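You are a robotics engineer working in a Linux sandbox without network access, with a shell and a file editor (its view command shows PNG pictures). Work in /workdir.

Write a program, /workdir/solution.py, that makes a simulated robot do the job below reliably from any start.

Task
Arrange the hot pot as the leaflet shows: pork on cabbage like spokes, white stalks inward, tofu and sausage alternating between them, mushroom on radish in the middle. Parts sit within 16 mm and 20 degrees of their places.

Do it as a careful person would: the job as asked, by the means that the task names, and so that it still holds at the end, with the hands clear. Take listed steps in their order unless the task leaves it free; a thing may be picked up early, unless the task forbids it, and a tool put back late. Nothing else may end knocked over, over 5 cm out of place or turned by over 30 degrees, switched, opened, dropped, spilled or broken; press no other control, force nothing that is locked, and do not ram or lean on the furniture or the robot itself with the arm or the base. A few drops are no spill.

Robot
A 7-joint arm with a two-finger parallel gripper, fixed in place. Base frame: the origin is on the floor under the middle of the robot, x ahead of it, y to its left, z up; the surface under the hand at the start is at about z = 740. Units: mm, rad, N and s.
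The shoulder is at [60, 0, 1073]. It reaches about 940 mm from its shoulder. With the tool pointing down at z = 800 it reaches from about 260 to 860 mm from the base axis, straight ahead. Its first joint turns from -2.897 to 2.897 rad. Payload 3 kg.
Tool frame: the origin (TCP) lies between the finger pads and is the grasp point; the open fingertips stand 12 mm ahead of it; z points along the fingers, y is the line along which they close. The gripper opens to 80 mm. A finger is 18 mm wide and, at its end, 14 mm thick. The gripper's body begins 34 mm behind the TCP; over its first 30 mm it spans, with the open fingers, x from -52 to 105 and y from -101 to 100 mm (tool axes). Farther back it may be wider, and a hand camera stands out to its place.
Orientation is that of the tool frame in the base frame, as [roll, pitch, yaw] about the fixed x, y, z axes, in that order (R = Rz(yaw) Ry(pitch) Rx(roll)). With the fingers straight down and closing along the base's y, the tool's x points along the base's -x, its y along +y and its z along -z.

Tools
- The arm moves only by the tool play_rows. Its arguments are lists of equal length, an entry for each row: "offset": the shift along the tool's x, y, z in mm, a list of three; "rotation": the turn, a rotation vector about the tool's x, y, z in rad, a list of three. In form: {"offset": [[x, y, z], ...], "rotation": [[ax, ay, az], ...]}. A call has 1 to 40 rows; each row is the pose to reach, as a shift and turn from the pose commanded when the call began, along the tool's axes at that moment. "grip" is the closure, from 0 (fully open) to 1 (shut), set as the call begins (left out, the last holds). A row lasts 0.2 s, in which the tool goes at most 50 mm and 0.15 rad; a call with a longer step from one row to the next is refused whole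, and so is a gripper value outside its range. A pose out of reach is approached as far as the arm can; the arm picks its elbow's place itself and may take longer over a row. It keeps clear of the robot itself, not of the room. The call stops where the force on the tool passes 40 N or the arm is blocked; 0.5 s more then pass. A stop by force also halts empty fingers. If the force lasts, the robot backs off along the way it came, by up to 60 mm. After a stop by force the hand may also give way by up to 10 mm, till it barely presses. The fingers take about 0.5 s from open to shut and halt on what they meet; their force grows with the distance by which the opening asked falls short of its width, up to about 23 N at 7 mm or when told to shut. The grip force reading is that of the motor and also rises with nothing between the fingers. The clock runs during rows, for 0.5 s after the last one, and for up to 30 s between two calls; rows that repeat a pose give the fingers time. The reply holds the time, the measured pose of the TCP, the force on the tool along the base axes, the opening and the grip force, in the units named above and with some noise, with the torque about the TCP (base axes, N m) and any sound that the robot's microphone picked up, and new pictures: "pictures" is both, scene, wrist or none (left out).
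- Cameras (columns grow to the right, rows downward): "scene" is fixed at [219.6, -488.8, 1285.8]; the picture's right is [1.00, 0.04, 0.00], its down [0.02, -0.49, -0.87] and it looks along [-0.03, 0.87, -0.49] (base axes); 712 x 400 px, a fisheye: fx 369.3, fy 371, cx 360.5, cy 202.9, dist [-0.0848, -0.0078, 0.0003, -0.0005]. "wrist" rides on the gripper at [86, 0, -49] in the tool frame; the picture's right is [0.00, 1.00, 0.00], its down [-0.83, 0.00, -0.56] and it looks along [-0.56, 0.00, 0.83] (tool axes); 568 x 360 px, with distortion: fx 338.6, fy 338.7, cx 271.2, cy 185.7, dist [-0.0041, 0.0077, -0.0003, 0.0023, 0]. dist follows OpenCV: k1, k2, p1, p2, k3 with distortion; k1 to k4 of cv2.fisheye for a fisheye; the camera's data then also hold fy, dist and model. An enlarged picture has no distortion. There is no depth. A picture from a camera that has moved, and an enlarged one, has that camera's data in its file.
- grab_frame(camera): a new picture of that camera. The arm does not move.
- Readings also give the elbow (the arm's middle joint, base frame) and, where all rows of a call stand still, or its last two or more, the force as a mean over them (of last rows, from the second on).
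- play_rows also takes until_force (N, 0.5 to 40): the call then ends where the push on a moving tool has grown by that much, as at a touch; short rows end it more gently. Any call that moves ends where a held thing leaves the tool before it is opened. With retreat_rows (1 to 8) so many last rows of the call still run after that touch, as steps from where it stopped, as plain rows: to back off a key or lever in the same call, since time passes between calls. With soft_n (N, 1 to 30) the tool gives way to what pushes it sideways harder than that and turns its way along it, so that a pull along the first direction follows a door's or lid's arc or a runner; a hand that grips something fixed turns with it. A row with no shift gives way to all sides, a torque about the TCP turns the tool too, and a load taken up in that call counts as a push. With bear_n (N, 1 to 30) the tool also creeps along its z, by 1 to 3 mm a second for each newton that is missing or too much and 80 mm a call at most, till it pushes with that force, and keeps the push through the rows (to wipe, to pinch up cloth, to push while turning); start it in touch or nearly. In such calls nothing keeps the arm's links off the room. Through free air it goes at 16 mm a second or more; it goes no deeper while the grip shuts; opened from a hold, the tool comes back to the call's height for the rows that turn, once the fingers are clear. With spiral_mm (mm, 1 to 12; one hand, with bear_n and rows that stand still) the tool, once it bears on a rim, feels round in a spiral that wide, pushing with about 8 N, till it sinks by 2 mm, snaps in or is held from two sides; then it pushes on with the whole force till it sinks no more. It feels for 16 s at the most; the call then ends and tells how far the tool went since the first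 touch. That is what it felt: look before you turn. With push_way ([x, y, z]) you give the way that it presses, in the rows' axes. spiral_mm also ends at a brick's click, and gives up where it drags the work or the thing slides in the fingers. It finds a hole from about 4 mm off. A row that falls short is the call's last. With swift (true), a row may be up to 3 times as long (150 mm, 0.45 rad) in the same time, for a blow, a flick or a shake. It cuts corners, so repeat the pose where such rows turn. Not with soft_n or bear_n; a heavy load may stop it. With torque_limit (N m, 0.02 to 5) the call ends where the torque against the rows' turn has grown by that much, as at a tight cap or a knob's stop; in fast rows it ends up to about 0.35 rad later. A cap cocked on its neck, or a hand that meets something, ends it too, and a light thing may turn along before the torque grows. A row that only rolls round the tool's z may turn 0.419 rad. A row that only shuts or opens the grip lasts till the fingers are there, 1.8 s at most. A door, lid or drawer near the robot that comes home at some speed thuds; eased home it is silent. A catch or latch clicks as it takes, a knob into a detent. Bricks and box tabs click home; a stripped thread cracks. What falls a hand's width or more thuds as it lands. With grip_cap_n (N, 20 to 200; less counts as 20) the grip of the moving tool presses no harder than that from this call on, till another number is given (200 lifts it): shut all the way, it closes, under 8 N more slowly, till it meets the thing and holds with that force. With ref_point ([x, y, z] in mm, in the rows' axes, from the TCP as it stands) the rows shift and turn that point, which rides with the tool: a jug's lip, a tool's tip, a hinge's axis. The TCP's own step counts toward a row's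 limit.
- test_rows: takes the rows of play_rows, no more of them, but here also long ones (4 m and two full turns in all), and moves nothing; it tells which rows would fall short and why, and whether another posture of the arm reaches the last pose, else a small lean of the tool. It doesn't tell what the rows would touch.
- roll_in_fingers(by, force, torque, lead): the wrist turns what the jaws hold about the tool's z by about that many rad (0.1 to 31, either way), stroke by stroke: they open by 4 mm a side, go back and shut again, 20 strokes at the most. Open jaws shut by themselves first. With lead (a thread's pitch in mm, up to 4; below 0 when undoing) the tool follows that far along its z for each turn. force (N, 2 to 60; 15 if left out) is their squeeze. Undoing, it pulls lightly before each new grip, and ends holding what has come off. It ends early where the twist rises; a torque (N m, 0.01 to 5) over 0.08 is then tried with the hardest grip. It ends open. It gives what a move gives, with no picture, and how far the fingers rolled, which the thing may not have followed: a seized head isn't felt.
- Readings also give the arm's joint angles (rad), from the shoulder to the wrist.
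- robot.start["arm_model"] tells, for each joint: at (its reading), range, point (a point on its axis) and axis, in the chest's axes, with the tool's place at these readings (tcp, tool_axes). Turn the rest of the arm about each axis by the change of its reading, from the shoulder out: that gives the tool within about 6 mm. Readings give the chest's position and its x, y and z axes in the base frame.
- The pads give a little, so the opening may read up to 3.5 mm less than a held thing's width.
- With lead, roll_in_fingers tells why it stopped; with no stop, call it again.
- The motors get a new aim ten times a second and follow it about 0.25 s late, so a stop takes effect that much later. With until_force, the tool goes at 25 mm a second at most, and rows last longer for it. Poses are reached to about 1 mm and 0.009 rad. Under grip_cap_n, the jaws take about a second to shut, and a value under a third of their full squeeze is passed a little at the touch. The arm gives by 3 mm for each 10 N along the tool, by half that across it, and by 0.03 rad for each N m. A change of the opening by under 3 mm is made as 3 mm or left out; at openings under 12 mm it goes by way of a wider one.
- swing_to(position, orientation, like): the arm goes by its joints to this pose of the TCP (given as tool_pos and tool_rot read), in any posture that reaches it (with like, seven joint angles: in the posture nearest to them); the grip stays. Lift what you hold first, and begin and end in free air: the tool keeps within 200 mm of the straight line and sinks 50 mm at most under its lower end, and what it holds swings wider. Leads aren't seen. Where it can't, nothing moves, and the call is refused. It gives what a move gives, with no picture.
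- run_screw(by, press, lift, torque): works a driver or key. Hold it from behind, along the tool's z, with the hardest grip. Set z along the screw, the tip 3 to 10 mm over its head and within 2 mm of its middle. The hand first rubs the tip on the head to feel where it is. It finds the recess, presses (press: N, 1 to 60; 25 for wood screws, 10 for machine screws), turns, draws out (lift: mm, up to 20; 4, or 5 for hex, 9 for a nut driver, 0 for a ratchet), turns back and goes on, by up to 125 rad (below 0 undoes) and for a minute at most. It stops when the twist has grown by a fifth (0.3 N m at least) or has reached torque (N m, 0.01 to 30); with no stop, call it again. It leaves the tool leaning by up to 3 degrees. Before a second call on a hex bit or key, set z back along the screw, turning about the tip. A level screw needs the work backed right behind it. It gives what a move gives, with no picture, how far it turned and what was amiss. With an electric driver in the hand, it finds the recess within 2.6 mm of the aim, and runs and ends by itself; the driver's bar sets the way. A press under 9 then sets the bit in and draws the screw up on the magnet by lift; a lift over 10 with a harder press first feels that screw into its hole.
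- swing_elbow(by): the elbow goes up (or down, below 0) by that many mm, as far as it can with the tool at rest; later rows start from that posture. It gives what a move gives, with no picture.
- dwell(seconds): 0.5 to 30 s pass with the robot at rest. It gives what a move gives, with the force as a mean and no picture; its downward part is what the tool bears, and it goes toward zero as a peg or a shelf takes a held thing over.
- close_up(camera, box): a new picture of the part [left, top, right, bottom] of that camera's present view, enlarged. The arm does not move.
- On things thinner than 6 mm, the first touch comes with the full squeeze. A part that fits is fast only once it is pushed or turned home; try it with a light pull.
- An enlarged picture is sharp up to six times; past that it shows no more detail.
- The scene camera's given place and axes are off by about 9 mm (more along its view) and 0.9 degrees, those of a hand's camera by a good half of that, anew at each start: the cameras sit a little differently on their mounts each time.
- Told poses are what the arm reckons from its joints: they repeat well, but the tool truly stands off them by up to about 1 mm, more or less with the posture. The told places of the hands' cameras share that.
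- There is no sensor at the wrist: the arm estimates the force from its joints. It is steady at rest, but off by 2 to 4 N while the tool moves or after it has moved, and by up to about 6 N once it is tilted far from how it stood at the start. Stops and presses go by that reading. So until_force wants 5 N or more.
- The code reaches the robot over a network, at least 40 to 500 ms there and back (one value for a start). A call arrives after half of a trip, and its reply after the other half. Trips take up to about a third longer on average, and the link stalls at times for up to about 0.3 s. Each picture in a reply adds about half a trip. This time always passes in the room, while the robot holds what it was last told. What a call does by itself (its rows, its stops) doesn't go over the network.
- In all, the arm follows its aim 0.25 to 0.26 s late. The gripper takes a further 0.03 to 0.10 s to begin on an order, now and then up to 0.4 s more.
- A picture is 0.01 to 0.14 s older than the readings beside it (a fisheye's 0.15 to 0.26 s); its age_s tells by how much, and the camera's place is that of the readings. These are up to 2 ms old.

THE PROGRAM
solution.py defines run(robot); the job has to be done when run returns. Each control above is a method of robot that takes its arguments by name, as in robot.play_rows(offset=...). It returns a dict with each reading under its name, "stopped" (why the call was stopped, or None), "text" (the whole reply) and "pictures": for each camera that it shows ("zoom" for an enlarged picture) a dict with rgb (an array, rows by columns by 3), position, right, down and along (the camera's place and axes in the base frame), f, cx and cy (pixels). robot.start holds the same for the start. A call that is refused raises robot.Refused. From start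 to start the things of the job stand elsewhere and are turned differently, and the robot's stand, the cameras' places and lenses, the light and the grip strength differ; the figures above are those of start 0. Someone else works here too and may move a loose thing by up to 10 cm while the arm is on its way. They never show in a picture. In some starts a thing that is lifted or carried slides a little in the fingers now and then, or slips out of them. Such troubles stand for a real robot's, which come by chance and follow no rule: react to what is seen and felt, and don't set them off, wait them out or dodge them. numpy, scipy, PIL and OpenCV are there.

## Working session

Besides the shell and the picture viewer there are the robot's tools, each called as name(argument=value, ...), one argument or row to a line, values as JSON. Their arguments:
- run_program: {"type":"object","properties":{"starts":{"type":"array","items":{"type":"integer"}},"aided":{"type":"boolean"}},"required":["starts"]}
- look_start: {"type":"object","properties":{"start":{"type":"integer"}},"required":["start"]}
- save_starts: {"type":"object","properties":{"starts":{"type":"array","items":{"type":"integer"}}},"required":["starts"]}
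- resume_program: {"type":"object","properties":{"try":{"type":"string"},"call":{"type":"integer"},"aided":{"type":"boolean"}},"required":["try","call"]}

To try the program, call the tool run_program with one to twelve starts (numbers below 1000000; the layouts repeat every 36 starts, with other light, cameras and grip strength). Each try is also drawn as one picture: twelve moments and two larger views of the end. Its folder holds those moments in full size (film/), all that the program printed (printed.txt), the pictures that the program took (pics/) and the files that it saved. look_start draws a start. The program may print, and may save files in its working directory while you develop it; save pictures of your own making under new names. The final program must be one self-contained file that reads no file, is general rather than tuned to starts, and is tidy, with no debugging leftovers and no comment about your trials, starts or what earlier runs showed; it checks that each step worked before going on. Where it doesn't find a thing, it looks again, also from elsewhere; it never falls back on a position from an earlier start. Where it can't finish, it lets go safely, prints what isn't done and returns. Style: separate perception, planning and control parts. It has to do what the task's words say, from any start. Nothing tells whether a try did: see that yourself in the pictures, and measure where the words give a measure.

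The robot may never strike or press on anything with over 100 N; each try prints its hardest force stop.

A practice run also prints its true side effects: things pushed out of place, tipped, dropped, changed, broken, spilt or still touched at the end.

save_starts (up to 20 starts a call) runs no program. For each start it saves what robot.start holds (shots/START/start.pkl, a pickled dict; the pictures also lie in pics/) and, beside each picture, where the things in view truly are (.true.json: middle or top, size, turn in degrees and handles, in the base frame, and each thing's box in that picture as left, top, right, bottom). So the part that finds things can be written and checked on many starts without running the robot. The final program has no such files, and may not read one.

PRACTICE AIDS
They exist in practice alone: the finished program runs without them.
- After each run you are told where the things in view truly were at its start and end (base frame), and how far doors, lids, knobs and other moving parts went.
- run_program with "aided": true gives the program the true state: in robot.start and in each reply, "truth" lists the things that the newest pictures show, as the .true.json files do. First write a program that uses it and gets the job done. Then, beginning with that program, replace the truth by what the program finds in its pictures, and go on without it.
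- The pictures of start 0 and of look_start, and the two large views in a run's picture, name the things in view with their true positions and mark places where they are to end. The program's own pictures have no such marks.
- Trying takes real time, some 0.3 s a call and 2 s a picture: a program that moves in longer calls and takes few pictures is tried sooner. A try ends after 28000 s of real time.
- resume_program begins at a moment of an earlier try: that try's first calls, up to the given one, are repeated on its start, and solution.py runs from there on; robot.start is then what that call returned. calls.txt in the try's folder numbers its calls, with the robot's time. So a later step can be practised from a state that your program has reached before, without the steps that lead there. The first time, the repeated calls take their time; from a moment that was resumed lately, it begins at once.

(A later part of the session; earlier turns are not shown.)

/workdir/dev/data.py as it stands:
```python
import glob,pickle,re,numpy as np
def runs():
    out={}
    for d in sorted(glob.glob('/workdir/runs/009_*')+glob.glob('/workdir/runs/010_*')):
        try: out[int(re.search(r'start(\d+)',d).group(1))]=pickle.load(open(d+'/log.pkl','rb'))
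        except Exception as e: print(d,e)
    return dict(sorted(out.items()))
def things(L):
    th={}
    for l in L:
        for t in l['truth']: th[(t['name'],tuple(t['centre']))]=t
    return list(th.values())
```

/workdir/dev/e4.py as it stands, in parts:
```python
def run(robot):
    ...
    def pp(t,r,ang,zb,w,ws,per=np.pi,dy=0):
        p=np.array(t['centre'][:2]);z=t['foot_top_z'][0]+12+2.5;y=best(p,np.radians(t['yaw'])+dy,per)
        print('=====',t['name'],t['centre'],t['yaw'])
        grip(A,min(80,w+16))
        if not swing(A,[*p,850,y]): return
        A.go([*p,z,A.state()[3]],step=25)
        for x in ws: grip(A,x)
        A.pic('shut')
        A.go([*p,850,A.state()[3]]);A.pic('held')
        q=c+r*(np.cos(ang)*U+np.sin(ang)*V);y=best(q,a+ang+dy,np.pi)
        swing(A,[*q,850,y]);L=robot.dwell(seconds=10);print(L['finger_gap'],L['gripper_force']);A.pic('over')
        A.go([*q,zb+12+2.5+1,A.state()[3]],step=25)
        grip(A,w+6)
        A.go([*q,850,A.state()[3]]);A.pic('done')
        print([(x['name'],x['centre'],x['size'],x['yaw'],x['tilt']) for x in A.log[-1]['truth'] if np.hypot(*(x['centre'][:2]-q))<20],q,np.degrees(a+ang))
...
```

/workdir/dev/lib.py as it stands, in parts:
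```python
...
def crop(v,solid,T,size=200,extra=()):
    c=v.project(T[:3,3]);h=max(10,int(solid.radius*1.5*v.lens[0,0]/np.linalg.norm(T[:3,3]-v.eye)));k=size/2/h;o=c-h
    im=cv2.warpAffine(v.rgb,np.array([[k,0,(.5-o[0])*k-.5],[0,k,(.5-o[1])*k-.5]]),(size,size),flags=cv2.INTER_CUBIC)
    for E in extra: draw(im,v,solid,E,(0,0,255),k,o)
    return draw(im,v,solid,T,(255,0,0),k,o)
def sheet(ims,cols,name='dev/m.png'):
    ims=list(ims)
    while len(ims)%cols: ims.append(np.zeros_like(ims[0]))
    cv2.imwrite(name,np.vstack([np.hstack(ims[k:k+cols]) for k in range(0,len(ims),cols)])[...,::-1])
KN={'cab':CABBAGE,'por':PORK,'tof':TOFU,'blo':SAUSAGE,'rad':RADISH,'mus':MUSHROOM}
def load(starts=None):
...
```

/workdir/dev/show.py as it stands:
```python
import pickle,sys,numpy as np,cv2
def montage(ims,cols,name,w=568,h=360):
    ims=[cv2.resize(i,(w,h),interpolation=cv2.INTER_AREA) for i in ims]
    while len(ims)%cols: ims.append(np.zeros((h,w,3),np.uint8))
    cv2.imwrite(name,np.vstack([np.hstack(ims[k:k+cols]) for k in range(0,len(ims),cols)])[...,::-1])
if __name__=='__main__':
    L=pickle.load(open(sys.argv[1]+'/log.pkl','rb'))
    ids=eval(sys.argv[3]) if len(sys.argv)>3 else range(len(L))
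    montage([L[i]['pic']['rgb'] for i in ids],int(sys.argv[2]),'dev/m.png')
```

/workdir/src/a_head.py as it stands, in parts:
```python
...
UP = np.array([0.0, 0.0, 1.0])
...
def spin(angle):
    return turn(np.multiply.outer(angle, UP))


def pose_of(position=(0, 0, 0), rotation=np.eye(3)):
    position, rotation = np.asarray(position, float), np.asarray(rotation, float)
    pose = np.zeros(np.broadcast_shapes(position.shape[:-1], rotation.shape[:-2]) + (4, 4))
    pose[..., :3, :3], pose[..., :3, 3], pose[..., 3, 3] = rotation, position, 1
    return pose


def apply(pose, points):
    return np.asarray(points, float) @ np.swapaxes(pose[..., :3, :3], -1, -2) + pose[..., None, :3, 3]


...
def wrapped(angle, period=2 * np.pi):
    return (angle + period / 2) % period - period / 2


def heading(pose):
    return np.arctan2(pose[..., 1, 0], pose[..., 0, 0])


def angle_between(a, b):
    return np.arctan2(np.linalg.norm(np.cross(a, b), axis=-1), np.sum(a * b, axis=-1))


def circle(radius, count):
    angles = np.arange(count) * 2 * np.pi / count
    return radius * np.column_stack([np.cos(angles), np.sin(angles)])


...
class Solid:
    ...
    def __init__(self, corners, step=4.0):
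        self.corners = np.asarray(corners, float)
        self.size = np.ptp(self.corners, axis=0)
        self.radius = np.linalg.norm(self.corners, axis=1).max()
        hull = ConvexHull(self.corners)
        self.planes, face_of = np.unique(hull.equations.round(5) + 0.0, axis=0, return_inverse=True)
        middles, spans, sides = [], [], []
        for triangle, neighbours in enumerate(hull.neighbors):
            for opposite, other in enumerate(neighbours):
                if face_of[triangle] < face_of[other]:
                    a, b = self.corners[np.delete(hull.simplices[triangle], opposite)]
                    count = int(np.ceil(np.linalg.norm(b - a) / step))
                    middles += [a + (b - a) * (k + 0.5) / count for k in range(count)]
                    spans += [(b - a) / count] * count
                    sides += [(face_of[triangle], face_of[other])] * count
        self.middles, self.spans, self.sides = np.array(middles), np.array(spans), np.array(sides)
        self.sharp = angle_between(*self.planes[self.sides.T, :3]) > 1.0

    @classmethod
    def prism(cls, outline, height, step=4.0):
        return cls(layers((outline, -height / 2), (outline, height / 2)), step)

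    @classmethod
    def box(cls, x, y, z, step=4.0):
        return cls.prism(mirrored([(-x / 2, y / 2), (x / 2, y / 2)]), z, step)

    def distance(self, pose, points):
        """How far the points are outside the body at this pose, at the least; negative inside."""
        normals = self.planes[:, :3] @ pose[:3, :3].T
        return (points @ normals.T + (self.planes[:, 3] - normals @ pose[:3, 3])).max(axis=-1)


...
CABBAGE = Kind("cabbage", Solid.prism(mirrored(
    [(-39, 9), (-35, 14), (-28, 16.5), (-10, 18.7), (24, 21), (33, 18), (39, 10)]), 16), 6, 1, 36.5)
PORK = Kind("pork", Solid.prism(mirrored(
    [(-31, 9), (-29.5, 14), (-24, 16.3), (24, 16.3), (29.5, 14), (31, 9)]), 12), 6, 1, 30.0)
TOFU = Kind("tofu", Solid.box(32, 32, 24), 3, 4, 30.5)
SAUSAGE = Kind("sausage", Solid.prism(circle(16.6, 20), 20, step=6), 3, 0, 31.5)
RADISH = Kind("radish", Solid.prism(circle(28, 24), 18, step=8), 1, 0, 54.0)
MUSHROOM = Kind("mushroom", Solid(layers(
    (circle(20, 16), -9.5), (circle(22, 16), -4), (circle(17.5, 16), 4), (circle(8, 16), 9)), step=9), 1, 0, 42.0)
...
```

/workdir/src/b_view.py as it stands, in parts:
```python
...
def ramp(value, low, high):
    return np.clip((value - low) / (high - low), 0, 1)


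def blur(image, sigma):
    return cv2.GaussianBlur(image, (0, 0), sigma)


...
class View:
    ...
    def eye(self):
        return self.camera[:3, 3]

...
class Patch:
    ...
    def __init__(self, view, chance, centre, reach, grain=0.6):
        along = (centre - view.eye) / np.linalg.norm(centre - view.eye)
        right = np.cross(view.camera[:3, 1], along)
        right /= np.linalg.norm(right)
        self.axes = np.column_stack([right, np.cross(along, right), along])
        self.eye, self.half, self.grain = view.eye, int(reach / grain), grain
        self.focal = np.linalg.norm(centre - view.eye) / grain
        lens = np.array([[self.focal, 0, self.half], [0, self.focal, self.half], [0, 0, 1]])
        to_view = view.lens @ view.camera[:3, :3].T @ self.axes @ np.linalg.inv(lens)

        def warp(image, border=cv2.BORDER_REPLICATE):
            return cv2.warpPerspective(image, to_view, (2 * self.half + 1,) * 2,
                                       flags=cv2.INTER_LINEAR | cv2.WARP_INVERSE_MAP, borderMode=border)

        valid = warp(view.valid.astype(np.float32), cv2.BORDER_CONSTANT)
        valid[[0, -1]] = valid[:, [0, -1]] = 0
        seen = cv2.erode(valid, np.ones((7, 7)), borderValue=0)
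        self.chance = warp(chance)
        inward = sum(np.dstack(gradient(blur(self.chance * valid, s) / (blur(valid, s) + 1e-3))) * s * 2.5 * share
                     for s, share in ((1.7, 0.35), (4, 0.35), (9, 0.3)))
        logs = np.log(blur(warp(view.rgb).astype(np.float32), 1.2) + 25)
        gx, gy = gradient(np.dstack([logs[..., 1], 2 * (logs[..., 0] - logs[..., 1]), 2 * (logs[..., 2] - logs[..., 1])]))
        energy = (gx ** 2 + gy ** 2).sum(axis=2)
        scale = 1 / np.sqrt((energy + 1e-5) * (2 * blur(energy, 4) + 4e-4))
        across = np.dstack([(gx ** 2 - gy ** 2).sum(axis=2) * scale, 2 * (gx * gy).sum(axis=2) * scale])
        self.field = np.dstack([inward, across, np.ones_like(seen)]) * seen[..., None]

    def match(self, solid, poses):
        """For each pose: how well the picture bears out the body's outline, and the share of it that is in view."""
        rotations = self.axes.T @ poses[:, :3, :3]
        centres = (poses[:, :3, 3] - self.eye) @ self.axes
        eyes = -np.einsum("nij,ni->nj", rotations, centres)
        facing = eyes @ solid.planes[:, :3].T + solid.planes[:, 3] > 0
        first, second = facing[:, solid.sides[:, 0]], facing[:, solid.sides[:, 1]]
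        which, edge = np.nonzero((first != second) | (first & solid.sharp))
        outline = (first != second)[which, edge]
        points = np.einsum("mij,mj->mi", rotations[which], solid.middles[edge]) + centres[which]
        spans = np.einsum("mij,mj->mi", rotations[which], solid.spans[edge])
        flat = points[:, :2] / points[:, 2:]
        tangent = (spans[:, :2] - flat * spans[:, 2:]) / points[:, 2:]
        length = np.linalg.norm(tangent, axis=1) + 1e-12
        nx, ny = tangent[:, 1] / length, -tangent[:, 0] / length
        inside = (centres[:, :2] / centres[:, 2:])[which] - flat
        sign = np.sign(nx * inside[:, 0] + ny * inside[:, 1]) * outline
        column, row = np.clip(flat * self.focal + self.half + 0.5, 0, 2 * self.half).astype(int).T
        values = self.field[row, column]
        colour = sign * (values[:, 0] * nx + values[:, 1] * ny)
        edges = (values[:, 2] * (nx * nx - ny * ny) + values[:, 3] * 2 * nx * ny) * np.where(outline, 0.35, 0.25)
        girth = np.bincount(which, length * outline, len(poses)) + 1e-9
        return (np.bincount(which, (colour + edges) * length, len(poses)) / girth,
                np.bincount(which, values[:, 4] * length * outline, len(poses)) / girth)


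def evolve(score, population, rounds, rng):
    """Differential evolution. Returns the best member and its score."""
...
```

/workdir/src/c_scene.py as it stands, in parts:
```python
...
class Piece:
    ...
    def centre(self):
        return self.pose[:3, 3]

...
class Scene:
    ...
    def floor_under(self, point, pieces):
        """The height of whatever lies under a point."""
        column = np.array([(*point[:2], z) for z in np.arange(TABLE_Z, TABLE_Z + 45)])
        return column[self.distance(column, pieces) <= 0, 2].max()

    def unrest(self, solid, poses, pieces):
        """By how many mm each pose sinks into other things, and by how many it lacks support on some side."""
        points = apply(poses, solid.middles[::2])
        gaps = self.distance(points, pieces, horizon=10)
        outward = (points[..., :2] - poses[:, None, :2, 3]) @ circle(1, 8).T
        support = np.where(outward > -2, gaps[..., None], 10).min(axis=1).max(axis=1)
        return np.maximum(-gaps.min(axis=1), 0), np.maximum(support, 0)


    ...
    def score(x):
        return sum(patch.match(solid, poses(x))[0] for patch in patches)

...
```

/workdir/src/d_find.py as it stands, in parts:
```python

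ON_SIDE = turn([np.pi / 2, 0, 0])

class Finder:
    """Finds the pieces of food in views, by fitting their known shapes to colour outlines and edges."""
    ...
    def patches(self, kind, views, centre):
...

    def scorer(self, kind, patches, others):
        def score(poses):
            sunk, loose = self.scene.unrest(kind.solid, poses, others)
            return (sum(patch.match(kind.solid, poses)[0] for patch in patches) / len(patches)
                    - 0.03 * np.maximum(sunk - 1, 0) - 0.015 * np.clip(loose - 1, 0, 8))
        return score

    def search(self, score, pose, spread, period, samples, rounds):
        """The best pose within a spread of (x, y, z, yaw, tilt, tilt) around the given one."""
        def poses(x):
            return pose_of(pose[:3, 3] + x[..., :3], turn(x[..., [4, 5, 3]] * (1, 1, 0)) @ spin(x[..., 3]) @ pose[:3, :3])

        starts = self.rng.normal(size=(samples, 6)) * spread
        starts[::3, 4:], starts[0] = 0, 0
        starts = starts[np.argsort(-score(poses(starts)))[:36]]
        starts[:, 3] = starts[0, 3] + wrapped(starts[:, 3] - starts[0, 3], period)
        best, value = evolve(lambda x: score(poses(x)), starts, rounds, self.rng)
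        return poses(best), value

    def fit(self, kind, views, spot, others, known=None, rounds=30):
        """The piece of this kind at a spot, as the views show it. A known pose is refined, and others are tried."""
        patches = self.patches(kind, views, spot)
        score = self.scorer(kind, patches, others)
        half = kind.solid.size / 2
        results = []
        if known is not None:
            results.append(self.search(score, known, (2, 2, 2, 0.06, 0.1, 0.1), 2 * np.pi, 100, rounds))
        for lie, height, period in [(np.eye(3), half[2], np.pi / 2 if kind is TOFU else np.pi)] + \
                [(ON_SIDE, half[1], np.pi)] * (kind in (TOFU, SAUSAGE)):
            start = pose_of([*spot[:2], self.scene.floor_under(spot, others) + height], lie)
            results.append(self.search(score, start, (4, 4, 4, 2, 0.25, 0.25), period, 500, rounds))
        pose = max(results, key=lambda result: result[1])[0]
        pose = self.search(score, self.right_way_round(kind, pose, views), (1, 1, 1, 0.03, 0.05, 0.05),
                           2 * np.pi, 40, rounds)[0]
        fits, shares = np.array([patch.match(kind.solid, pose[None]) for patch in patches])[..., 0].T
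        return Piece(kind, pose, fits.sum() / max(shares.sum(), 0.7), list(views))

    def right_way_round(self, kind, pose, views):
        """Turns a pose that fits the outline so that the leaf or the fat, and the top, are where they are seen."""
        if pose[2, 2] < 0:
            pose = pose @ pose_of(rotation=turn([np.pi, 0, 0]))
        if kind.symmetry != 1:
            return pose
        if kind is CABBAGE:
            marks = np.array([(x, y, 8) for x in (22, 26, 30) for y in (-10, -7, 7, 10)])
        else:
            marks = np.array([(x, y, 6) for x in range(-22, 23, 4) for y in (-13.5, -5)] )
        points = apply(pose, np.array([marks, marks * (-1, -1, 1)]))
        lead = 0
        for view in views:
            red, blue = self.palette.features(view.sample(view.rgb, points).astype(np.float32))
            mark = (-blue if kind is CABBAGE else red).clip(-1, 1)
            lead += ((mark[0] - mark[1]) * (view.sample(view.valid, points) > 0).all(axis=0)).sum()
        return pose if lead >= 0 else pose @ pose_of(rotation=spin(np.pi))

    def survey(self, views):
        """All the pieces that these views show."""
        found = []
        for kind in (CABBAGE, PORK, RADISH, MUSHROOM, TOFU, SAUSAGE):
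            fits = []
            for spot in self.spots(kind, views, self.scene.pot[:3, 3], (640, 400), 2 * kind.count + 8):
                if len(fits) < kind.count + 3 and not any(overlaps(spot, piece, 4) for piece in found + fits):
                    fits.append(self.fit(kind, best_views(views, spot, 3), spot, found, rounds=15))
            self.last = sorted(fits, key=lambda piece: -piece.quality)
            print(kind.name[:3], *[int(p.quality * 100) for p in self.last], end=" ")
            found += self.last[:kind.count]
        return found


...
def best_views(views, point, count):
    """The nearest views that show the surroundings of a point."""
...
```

```bash
cd /workdir && cat > dev/n1.py <<'E'
from lib import *
from multiprocessing import Pool
FO=pickle.load(open('dev/found.pkl','rb'));K={k.name:k for k in KINDS};sub=eval(sys.argv[1])
def job(s0):
  out=[]
  for s,L,V,P,S in load([s0]):
    F=Finder(S,P);ps=[Piece(K[n],T,q) for n,T,q in FO[s]];ids=[i for i,l in enumerate(L) if l['tag']=='near'][::3]
    for i in ids:
        t=L[i]['thing'];k=KN.get(t['name'][:3])
        if not k: continue
        c=np.array(t['centre']);oth=[p for p in ps if np.linalg.norm(p.centre-c)>20];vs=[V[i+j] for j in sub];t0=time.time()
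        p=F.fit(k,vs,c+F.rng.normal(size=3)*3,oth);d=p.centre-c
        dy=np.degrees(wrapped(heading(p.pose)-np.radians(t['yaw']),2*np.pi/k.symmetry)) if k.symmetry and t['tilt']<60 else 0
        out.append((s,k.name,d,dy,np.degrees(p.tilt),t['tilt'],p.quality,time.time()-t0,[crop(v,k.solid,p.pose,150) for v in vs]))
  return out
with Pool(2) as pool: O=sum(pool.map(job,list(FO)),[])
for n in('cabbage','pork','tofu','sausage'):
    o=[x for x in O if x[1]==n];d=np.array([x[2] for x in o]);dt=np.array([x[4]-x[5] for x in o])
    print(n,len(o),'mean',d.mean(0),'sd',d.std(0),'yaw',np.median([abs(x[3]) for x in o]).round(1),'tilt',np.percentile(abs(dt),[50,90,100]),'q',np.percentile([x[6] for x in o],[0,10,50]),'t',np.mean([x[7] for x in o]).round(2))
bad=[x for x in O if np.linalg.norm(x[2])>3.5 or abs(x[3])>6 or abs(x[4]-x[5])>7]
for x in bad: print(x[0],x[1],x[2],int(x[3]),int(x[4]),x[5],round(x[6],2))
if bad: sheet([i for x in bad[:24] for i in x[8]],12)
E
export OMP_NUM_THREADS=1 OPENBLAS_NUM_THREADS=1; python3 dev/n1.py "[0,1,2]"
```

```text
cabbage 30 mean [-0.05  0.47  1.04] sd [1.12 1.12 1.05] yaw 0.3 tilt [0.85 2.87 8.36] q [0.95 0.97 1.04] t 0.46
pork 25 mean [0.45 0.39 0.1 ] sd [1.18 1.2  1.2 ] yaw 1.7 tilt [ 3.95 11.46 16.68] q [0.43 0.66 0.82] t 0.43
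tofu 29 mean [0.39 0.14 0.62] sd [0.94 1.13 0.71] yaw 0.6 tilt [1.89 3.38 5.33] q [0.79 0.86 0.96] t 0.48
sausage 18 mean [ 0.14  0.29 -0.81] sd [0.8  0.94 0.55] yaw 0.0 tilt [0.68 5.02 8.15] q [0.53 0.61 0.72] t 0.42
1 cabbage [-3.5   0.44  0.86] 1 14 14 1.04
1 cabbage [-2.58  0.43  3.4 ] 0 27 19 1.09
1 sausage [ 0.2   0.22 -1.62] 0 18 27 0.78
1 pork [-0.85  0.05 -0.33] -1 15 31 0.43
3 pork [-0.23 -1.19  1.01] 0 23 16 0.73
7 pork [-0.27  1.91  2.15] 1 38 22 0.67
15 pork [ 1.22  1.1  -3.48] 0 22 25 0.65
15 pork [0.27 0.06 1.64] 1 8 0 0.83
15 pork [ 5.36  4.21 -2.65] -10 17 22 0.65
16 pork [ 0.82 -0.27  0.49] 4 32 19 0.7
19 sausage [ 1.66  1.57 -0.08] 0 82 90 0.56
```

View /workdir/dev/m.png

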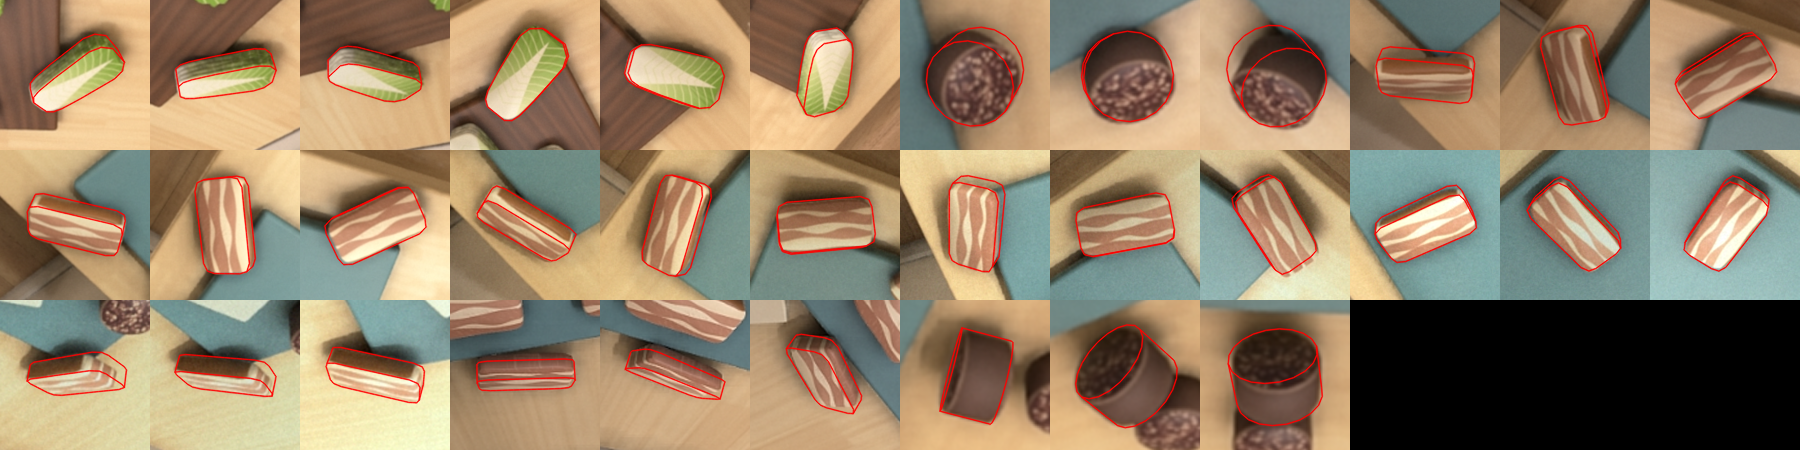

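```bash
cd /workdir && python3 - <<'E'
s=open('src/a_head.py').read()
s=s.replace('''        self.sharp = angle_between(*self.planes[self.sides.T, :3]) > 1.0
''','''        self.sharp = angle_between(*self.planes[self.sides.T, :3]) > 1.0
        upper = self.planes[self.planes[:, 2] > 0.5]
        spread = (np.outer(np.arange(90), (0.7549, 0.5698)) % 1 - 0.5) * self.size[:2] * 0.9
        top = np.column_stack([spread, (-(spread @ upper[:, :2].T + upper[:, 3]) / upper[:, 2]).min(axis=1, initial=999)])
        self.top = top[self.distance(np.eye(4), top * (1.1, 1.1, 0)) < 0]
''')
open('src/a_head.py','w').write(s)
s=open('src/b_view.py').read()
s=s.replace('''        self.field = np.dstack([inward, across, np.ones_like(seen)]) * seen[..., None]
''','''        self.field = np.dstack([inward, across, np.ones_like(seen)]) * seen[..., None]
        self.grey = np.dstack([blur(logs[..., 1], 1.2), np.ones_like(seen)]) * seen[..., None]

    def pixels(self, flat):
        index = np.clip(flat * self.focal + self.half + 0.5, 0, 2 * self.half).astype(int)
        return index[..., 1], index[..., 0]

    def pattern(self, solid, poses):
        """For each pose, the pattern on the body's top, with no mean and a length of 1 if it is distinct."""
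        points = (apply(poses, solid.top) - self.eye) @ self.axes
        grey, seen = np.moveaxis(self.grey[self.pixels(points[..., :2] / points[..., 2:])], -1, 0)
        grey = grey - seen * (grey.sum(axis=1) / (seen.sum(axis=1) + 1e-6))[:, None]
        shown = ramp(-poses[:, :3, 2] @ self.axes[:, 2], 0.1, 0.3)
        return grey * (shown / np.sqrt((grey ** 2).sum(axis=1) + 0.04 ** 2 * len(solid.top)))[:, None]
''').replace('''        column, row = np.clip(flat * self.focal + self.half + 0.5, 0, 2 * self.half).astype(int).T
        values = self.field[row, column]
''','''        values = self.field[self.pixels(flat)]
''')
open('src/b_view.py','w').write(s)
s=open('src/d_find.py').read()
s=s.replace('''            return (sum(patch.match(kind.solid, poses)[0] for patch in patches) / len(patches)
                    - 0.03 * np.maximum(sunk - 1, 0) - 0.015 * np.clip(loose - 1, 0, 8))
''','''            value = np.mean([patch.match(kind.solid, poses)[0] for patch in patches], axis=0)
            if kind in (PORK, CABBAGE, MUSHROOM) and len(patches) > 1:
                pairs = itertools.combinations([patch.pattern(kind.solid, poses) for patch in patches], 2)
                value += 0.35 * np.mean([(a * b).sum(axis=1) for a, b in pairs], axis=0)
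            return value - 0.03 * np.maximum(sunk - 1, 0) - 0.015 * np.clip(loose - 1, 0, 8)
''')
open('src/d_find.py','w').write(s)
E
export OMP_NUM_THREADS=1 OPENBLAS_NUM_THREADS=1; python3 dev/n1.py "[0,1,2]"; sed -i 's/known=None, rounds=30/known=None, rounds=60/' src/d_find.py;  python3 dev/n1.py "[0,1,2]"; python3 dev/n1.py "[0,2]"
```

```text
cabbage 30 mean [-0.1   0.38  0.9 ] sd [1.13 1.23 1.08] yaw 0.5 tilt [ 1.35  5.51 10.17] q [0.73 0.95 1.04] t 0.47
pork 25 mean [0.18 0.17 0.65] sd [0.72 0.95 0.93] yaw 1.5 tilt [3.93 7.84 8.33] q [0.57 0.66 0.82] t 0.44
tofu 29 mean [0.39 0.14 0.62] sd [0.94 1.13 0.71] yaw 0.6 tilt [1.89 3.38 5.33] q [0.79 0.86 0.96] t 0.44
sausage 18 mean [ 0.14  0.29 -0.81] sd [0.8  0.94 0.55] yaw 0.0 tilt [0.68 5.02 8.15] q [0.53 0.61 0.72] t 0.38
1 cabbage [-3.09 -1.44 -0.65] -2 24 14 0.73
1 cabbage [-2.68  0.05  2.63] 0 15 19 1.09
1 sausage [ 0.2   0.22 -1.62] 0 18 27 0.78
1 pork [-0.9  -0.34  0.58] 2 39 31 0.57
3 cabbage [-0.61  0.32  2.15] -4 8 0 0.87
3 pork [-0.22 -1.14  1.14] 0 23 16 0.73
5 pork [-0.04 -2.18  1.9 ] 1 7 0 0.86
14 pork [-0.01 -0.32  1.68] 1 8 0 0.85
15 pork [0.35 0.08 1.79] 1 7 0 0.83
15 pork [ 0.97  0.24 -0.08] -169 23 22 0.64
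17 pork [0.5  0.58 2.  ] 0 7 0 0.83
19 sausage [ 1.66  1.57 -0.08] 0 82 90 0.56
cabbage 30 mean [0.   0.47 0.78] sd [1.08 1.22 1.41] yaw 0.4 tilt [1.43 5.08 7.38] q [0.7  0.96 1.04] t 0.7
pork 25 mean [0.31 0.32 0.31] sd [1.24 1.23 1.92] yaw 1.7 tilt [ 4.51  8.17 10.02] q [0.45 0.66 0.82] t 0.67
tofu 29 mean [0.35 0.14 0.59] sd [0.93 1.17 0.74] yaw 0.5 tilt [1.81 3.78 3.86] q [0.79 0.86 0.96] t 0.68
sausage 18 mean [ 0.25  0.32 -0.81] sd [0.73 0.89 1.1 ] yaw 0.0 tilt [ 1.02  9.1  21.35] q [0.53 0.61 0.73] t 0.57
1 cabbage [-2.49  2.12 -4.61] 14 18 14 0.7
1 cabbage [-2.76  0.11  2.62] 0 18 19 1.09
1 sausage [ 0.05  1.14 -2.9 ] 0 15 27 0.77
1 pork [-1.04 -0.39  0.72] 3 39 31 0.58
3 cabbage [-0.35 -0.44  1.55] 0 7 0 0.97
3 pork [-0.16 -1.35  1.33] 0 23 16 0.73
5 pork [-0.16 -2.09  1.97] 1 7 0 0.85
7 sausage [0.31 1.07 0.9 ] 0 7 0 0.62
12 sausage [ 0.31 -1.26  0.72] 0 8 0 0.77
14 pork [-0.05 -0.28  1.75] 0 8 0 0.85
15 pork [0.34 0.23 1.78] 1 7 0 0.84
15 pork [ 5.38  4.23 -7.64] 148 11 22 0.45
17 pork [0.45 0.48 2.21] 0 7 0 0.83
18 sausage [ 0.41 -0.01 -3.43] 0 5 27 0.63
cabbage 30 mean [-0.14  0.49  0.75] sd [1.29 1.4  1.65] yaw 0.5 tilt [0.95 3.42 9.18] q [0.78 0.96 1.04] t 0.5
pork 25 mean [0.09 0.44 0.64] sd [1.07 1.25 1.22] yaw 1.6 tilt [4.5  7.46 8.49] q [0.52 0.66 0.79] t 0.46
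tofu 29 mean [0.12 0.2  0.79] sd [1.   1.13 0.83] yaw 0.7 tilt [2.21 3.8  4.96] q [0.69 0.84 0.94] t 0.47
sausage 18 mean [ 0.03  0.3  -0.69] sd [0.98 1.03 0.75] yaw 0.0 tilt [0.82 3.36 4.46] q [0.57 0.63 0.73] t 0.43
1 cabbage [-4.6   3.67 -5.7 ] 10 23 14 0.78
1 pork [-1.18 -0.1   0.59] 3 39 31 0.6
3 pork [-1.2  -0.44  1.26] 0 23 16 0.7
5 pork [-0.19 -2.14  2.03] 1 7 0 0.86
6 pork [-1.86 -0.02  2.17] 1 7 0 0.79
6 tofu [-0.16  0.26  2.53] 6 25 21 0.94
13 cabbage [-1.05  2.96 -1.62] 0 14 16 1.0
14 pork [-0.13 -0.54  2.06] 1 8 0 0.84
15 pork [ 0.29 -0.04  1.79] 1 7 0 0.89
15 pork [ 3.57  4.05 -2.51] -23 16 22 0.52
17 pork [0.69 0.84 2.23] 0 7 0 0.78
18 cabbage [1.78 2.7  1.57] 0 1 0 1.05
```

```bash
cd /workdir && cat > dev/n2.py <<'E'
from lib import *
from scipy.optimize import minimize
D={}
for s,L,V,P,S in load():
    F=Finder(S,P)
    for i in [i for i,l in enumerate(L) if l['tag']=='near'][::3]:
        t=L[i]['thing'];k=KN.get(t['name'][:3])
        if k in(PORK,CABBAGE) and t['tilt']==0:
            T=pose_of(t['centre'],spin(np.radians(t['yaw'])));pa=F.patches(k,V[i:i+3],T[:3,3])
            def sc(X): return np.mean([(a*b).sum(1) for a,b in itertools.combinations([p.pattern(k.solid,X) for p in pa],2)],0)
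            X,v=F.search(sc,T,(0,0,2,0,.1,.1),7,200,30);E=np.linalg.inv(T)@X
            D.setdefault(k.name,[]).append(np.r_[(E@[0,0,k.solid.size[2]/2,1])[2],np.degrees(Rotation.from_matrix(E[:3,:3]).as_rotvec()[:2]),v])
for k,v in D.items(): print(k,np.median(v,0),np.std(v,0))
L=pickle.load(open('runs/007_start8/log.pkl','rb'));print([l['tag'] for l in L])
E
python3 dev/n2.py
```

```text
cabbage [9.66 0.92 0.62 0.74] [ 2.15 18.    3.65  0.12]
pork [ 7.27  1.27 -0.07  0.9 ] [1.9  3.98 1.14 0.05]
['shut', 'held', 'over', 'done', 'shut', 'held', 'over', 'done', 'shut', 'held', 'over', 'done', 'shut', 'held', 'over', 'done', 'shut', 'held', 'over', 'done', 'shut', 'held', 'over', 'done']
```

```bash
cd /workdir && cat > dev/n3.py <<'E'
from lib import *
import copy
from scipy.optimize import minimize
D={}
for s,L,V,P,S in load():
    F=Finder(S,P)
    for i in [i for i,l in enumerate(L) if l['tag']=='near'][::3]:
        t=L[i]['thing'];k=KN.get(t['name'][:3])
        if k and t['tilt']==0:
            T=pose_of(t['centre'],spin(np.radians(t['yaw'])));pa=F.patches(k,V[i:i+3],T[:3,3]);base=740 if t['foot_top_z'][0]<745 else 752;h=k.solid.size[2]/2
            def sc(x):
                X=T@pose_of(x[:,:3]*[1,1,0],spin(x[:,2]*.02));X[:,2,3]=base+h*(1+x[:,5]*.05)
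                X=X.copy();X[:,:3,:3]*=(1+x[:,None,3:]*[.03,.03,.05]);return np.mean([p.match(k.solid,X)[0] for p in pa],0)
            x,v=evolve(sc,F.rng.normal(size=(40,6)),40,F.rng)
            D.setdefault(k.name,[]).append(np.r_[x[:3],k.solid.size*(1+x[3:]*[.03,.03,.05]),v])
for k,v in D.items(): print(k,np.median(v,0),np.std(v,0))
E
python3 dev/n3.py
cat > dev/n4.py <<'E'
from lib import *
FO=pickle.load(open('dev/found.pkl','rb'));K={k.name:k for k in KINDS};ims=[]
for s,L,V,P,S in load([1,3,6,13,14,16,18,21]):
    F=Finder(S,P);ps=[Piece(K[n],T,q) for n,T,q in FO[s]];i=[i for i,l in enumerate(L) if l.get('thing',{}).get('name')=='veg'][0]
    for p in ps:
        if p.kind in(RADISH,MUSHROOM):
            q=F.fit(p.kind,V[i:i+3],p.centre,[o for o in ps if o is not p],p.pose);print(s,p.kind.name,(q.centre-p.centre).round(1),q.centre[2].round(1),int(np.degrees(q.tilt)),int(np.degrees(p.tilt)),round(q.quality,2));ims+=[crop(v,p.kind.solid,q.pose,150) for v in V[i:i+3]]
sheet(ims,12)
E
python3 dev/n4.py
```

```text
cabbage [ 0.58 -0.11  0.06 77.88 42.12 17.29  1.06] [0.88 1.05 0.35 0.71 0.79 1.69 0.05]
tofu [ 0.03  0.36  0.2  30.59 30.59 25.39  1.04] [0.75 0.82 0.39 0.47 0.44 1.32 0.05]
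pork [ 0.42 -0.51  1.28 60.84 29.68 12.5   0.93] [0.85 0.79 0.3  0.68 0.52 1.65 0.05]
sausage [ 0.51  0.24 -0.58 31.85 31.51 18.09  0.82] [1.57 1.64 4.04 0.65 0.68 1.   0.08]
1 radish [-0.4  1.3  1.1] 763.1 2 0 1.07
1 mushroom [-1.2 -1.1  2.7] 764.2 4 2 0.84
3 radish [-0.9  1.1  1.5] 749.9 1 0 0.99
3 mushroom [-0.5 -0.6  1.4] 763.6 7 5 0.72
6 radish [-0.9  0.4  2. ] 763.7 1 0 0.85
6 mushroom [ 0.2 -0.8  1.7] 764.3 4 2 0.65
13 radish [ 0.8  1.1 -1.1] 758.6 19 21 0.73
13 mushroom [-0.6 -1.3  0.4] 763.5 4 4 0.74
14 radish [-0.9 -0.3  1.2] 762.6 0 0 0.99
14 mushroom [-0.5 -0.6  1.5] 764.0 4 5 0.79
16 radish [-0.8 -0.6 -0.1] 758.0 22 22 1.0
16 mushroom [ 1.4  0.5 -0.6] 762.4 2 6 0.88
18 radish [ 0.6 -0.9 -1. ] 749.3 0 1 0.8
18 mushroom [-0.8 -1.9  1. ] 762.9 4 2 0.65
21 radish [ 0.  -1.6 -0.3] 760.8 2 2 0.97
21 mushroom [-1.8 -1.8 -0.3] 762.0 4 1 0.51
```

View /workdir/dev/m.png

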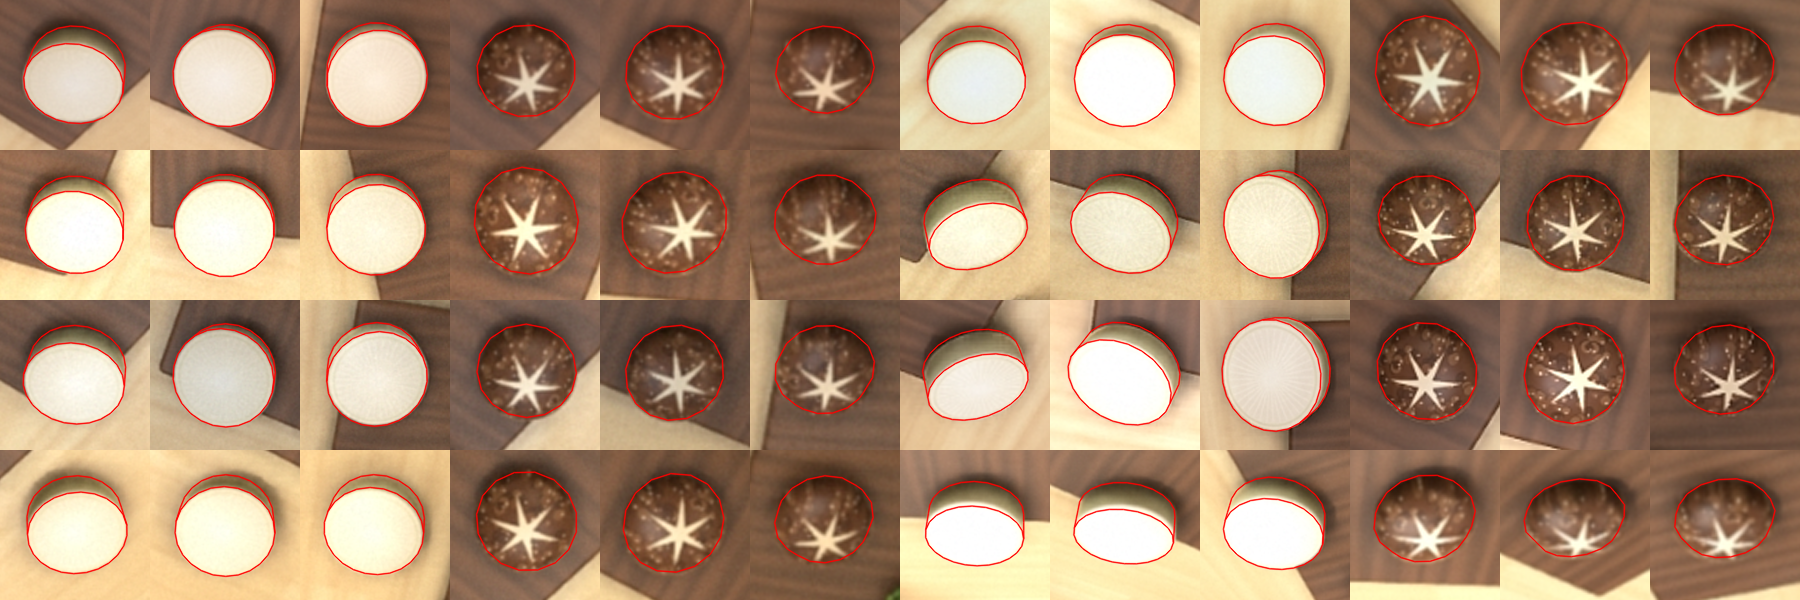

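```bash
cd /workdir && python3 - <<'E'
s=open('src/a_head.py').read()
s=s.replace("[(-31, 9), (-29.5, 14), (-24, 16.3), (24, 16.3), (29.5, 14), (31, 9)]","[(-30.7, 8), (-29.2, 13), (-24, 15.3), (24, 15.3), (29.2, 13), (30.7, 8)]").replace("Solid.box(32, 32, 24)","Solid.box(31.2, 31.2, 24)").replace("circle(16.6, 20)","circle(16.2, 20)")
open('src/a_head.py','w').write(s)
s=open('src/d_find.py').read()
s=s.replace('''        starts[::3, 4:], starts[0] = 0, 0
        starts = starts[np.argsort(-score(poses(starts)))[:36]]
''','''        starts[::3, 4:] = 0
        starts = starts[np.argsort(-score(poses(starts)))[:samples // 20]]
        starts = np.repeat(starts, 10, axis=0)
        starts += self.rng.normal(size=starts.shape) * np.minimum(spread, (4, 4, 4, 0.3, 0.25, 0.25)) / 2
        starts = starts[np.argsort(-score(poses(starts)))[:32]]
''')
a=s.index("        results = []");b=s.index("        fits, shares")
s=s[:a]+'''        results = [] if known is None else [self.search(score, known, NEARBY, 2 * np.pi, 200, rounds)]
        lies = [(np.eye(3), half[2], np.pi / 2 if kind is TOFU else np.pi), (ON_SIDE, half[1], np.pi)]
        for lie, height, period in lies[:2 if kind in (TOFU, SAUSAGE) else 1] * afresh:
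            start = pose_of([*spot[:2], self.scene.floor_under(spot, others) + height], lie)
            pose = self.search(score, start, (4, 4, 4, 2, 0.25, 0.25), period, 400, rounds // 2)[0]
            results.append(self.search(score, self.right_way_round(kind, pose, views), NEARBY, 2 * np.pi, 200, rounds))
        pose = self.settled(kind, self.right_way_round(kind, max(results, key=lambda r: r[1])[0], views), others)
'''+s[b:]
s=s.replace("known=None, rounds=60","known=None, afresh=True, rounds=30").replace("ON_SIDE = ","NEARBY = (2.5, 2.5, 2.5, 0.1, 0.17, 0.17)\nON_SIDE = ").replace("0.015 * np.clip(loose - 1, 0, 8)","0.02 * np.clip(loose - 0.5, 0, 7)")
s=s.replace('''    def right_way_round''','''    def settled(self, kind, pose, others):
        """Lays a nearly level pose flat on what lies under it."""
        z = self.scene.floor_under(pose[:3, 3], others) + kind.solid.size[2] / 2
        if angle_between(pose[:3, 2], UP) < 0.13 and abs(pose[2, 3] - z) < 5:
            return pose_of([*pose[:2, 3], z], spin(heading(pose)))
        return pose

    def right_way_round''')
s=s.replace('''            self.last = sorted(fits, key=lambda piece: -piece.quality)
''','''            self.last = sorted(fits, key=lambda piece: -piece.quality);self.all[kind]=self.last
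''').replace("        found = []\n","        found = [];self.all={}\n")
open('src/d_find.py','w').write(s)
s=open('src/c_scene.py').read()
s=s.replace("solid.middles[::2]","solid.middles").replace("<= 0, 2].max()","<= 0.1, 2].max()")
open('src/c_scene.py','w').write(s)
E
export OMP_NUM_THREADS=1 OPENBLAS_NUM_THREADS=1; python3 dev/n1.py "[0,1,2]"; python3 dev/n1.py "[0,2]"
cat > dev/d2.py <<'E'
from lib import *
ims=[]
for s,L,V,P,S in load([6,16,18,20]):
    F=Finder(S,P);ps=F.survey(V[2:11]);print()
    for p in F.all[TOFU]: ims.append(cv2.putText(crop(p.views[0],TOFU.solid,p.pose,150),str(int(p.quality*100)),(0,15),0,.6,(0,0,255),2))
    ims+=[ims[0]*0]*(-len(ims)%6)
    for t in things(L):
        if t['name'][:3]=='tof': c=np.array(t['centre']);ims+=[crop(v,TOFU.solid,pose_of(c,spin(np.radians(t['yaw']))),150) for v in best_views(V[2:11],c,2)]
    ims+=[ims[0]*0]*(-len(ims)%6)
sheet(ims,12)
E
python3 dev/d2.py
```

```text
cabbage 30 mean [-0.02  0.42  0.49] sd [1.16 1.15 0.87] yaw 0.4 tilt [0.01 4.35 8.5 ] q [0.86 0.92 0.98] t 0.45
pork 25 mean [0.19 0.16 0.38] sd [0.74 0.9  0.77] yaw 1.4 tilt [0.   4.07 7.15] q [0.56 0.72 0.83] t 0.4
tofu 29 mean [0.23 0.23 0.42] sd [0.85 1.1  0.65] yaw 0.5 tilt [0.64 2.8  5.48] q [0.8  0.89 0.97] t 0.48
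sausage 18 mean [ 0.13  0.19 -0.01] sd [0.89 1.03 0.63] yaw 0.0 tilt [0.   3.77 8.96] q [0.51 0.62 0.73] t 0.43
1 cabbage [-2.71  0.54  3.38] 0 27 19 1.09
1 cabbage [-0.86  0.51  2.57] 0 8 0 1.09
1 pork [-1.11  0.22  1.37] 3 38 31 0.6
6 sausage [ 0.59 -2.38  0.11] 0 7 0 0.72
6 tofu [-0.69 -0.09  2.67] 6 24 21 1.0
15 pork [-0.12  0.27 -0.38] -175 22 22 0.56
17 sausage [-0.06  0.63  1.43] 0 8 0 0.7
cabbage 30 mean [-0.11  0.39  0.37] sd [1.16 1.3  0.87] yaw 0.4 tilt [0.   2.05 9.69] q [0.79 0.91 0.99] t 0.32
pork 25 mean [0.06 0.29 0.4 ] sd [0.88 0.98 0.79] yaw 1.4 tilt [0.   4.01 7.2 ] q [0.64 0.72 0.83] t 0.31
tofu 29 mean [-0.02  0.25  0.49] sd [0.85 1.23 0.79] yaw 0.5 tilt [0.51 2.8  5.15] q [0.71 0.87 0.95] t 0.37
sausage 18 mean [-0.04  0.36 -0.02] sd [0.99 0.99 0.57] yaw 0.0 tilt [0.   2.04 7.63] q [0.53 0.64 0.75] t 0.39
1 cabbage [-3.52  0.48  0.94] 0 14 14 1.05
1 cabbage [-2.8   0.32  3.44] 0 28 19 1.11
1 pork [-1.58  0.42  1.4 ] 3 38 31 0.64
5 tofu [-0.36 -1.35  3.71] 0 28 24 1.0
12 sausage [-0.03 -1.24  0.97] 0 7 0 0.82
13 cabbage [-1.12  2.99 -1.54] 0 14 16 0.99
cab 101 96 93 92 90 86 31 31 20 por 92 87 84 83 81 73 30 7 1 rad 75 31 25 19 mus 41 tof 100 84 68 57 50 48 sau 77 74 69 26 20 19 
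cab 109 109 108 107 100 86 19 18 4 por 96 91 90 90 85 84 36 30 2 rad 72 38 30 29 mus 50 19 14 tof 104 94 55 40 39 17 sau 91 86 79 32 32 31 
cab 100 98 97 93 93 87 39 32 22 por 96 80 80 80 80 66 23 22 14 rad 76 25 25 16 mus 47 tof 87 86 61 43 32 18 sau 64 63 58 23 20 15 
cab 89 86 80 74 70 68 24 19 10 por 87 85 83 78 75 71 31 25 -2 rad 88 23 18 17 mus 40 tof 102 88 86 58 48 41 sau 73 73 63 30 23 21 
```

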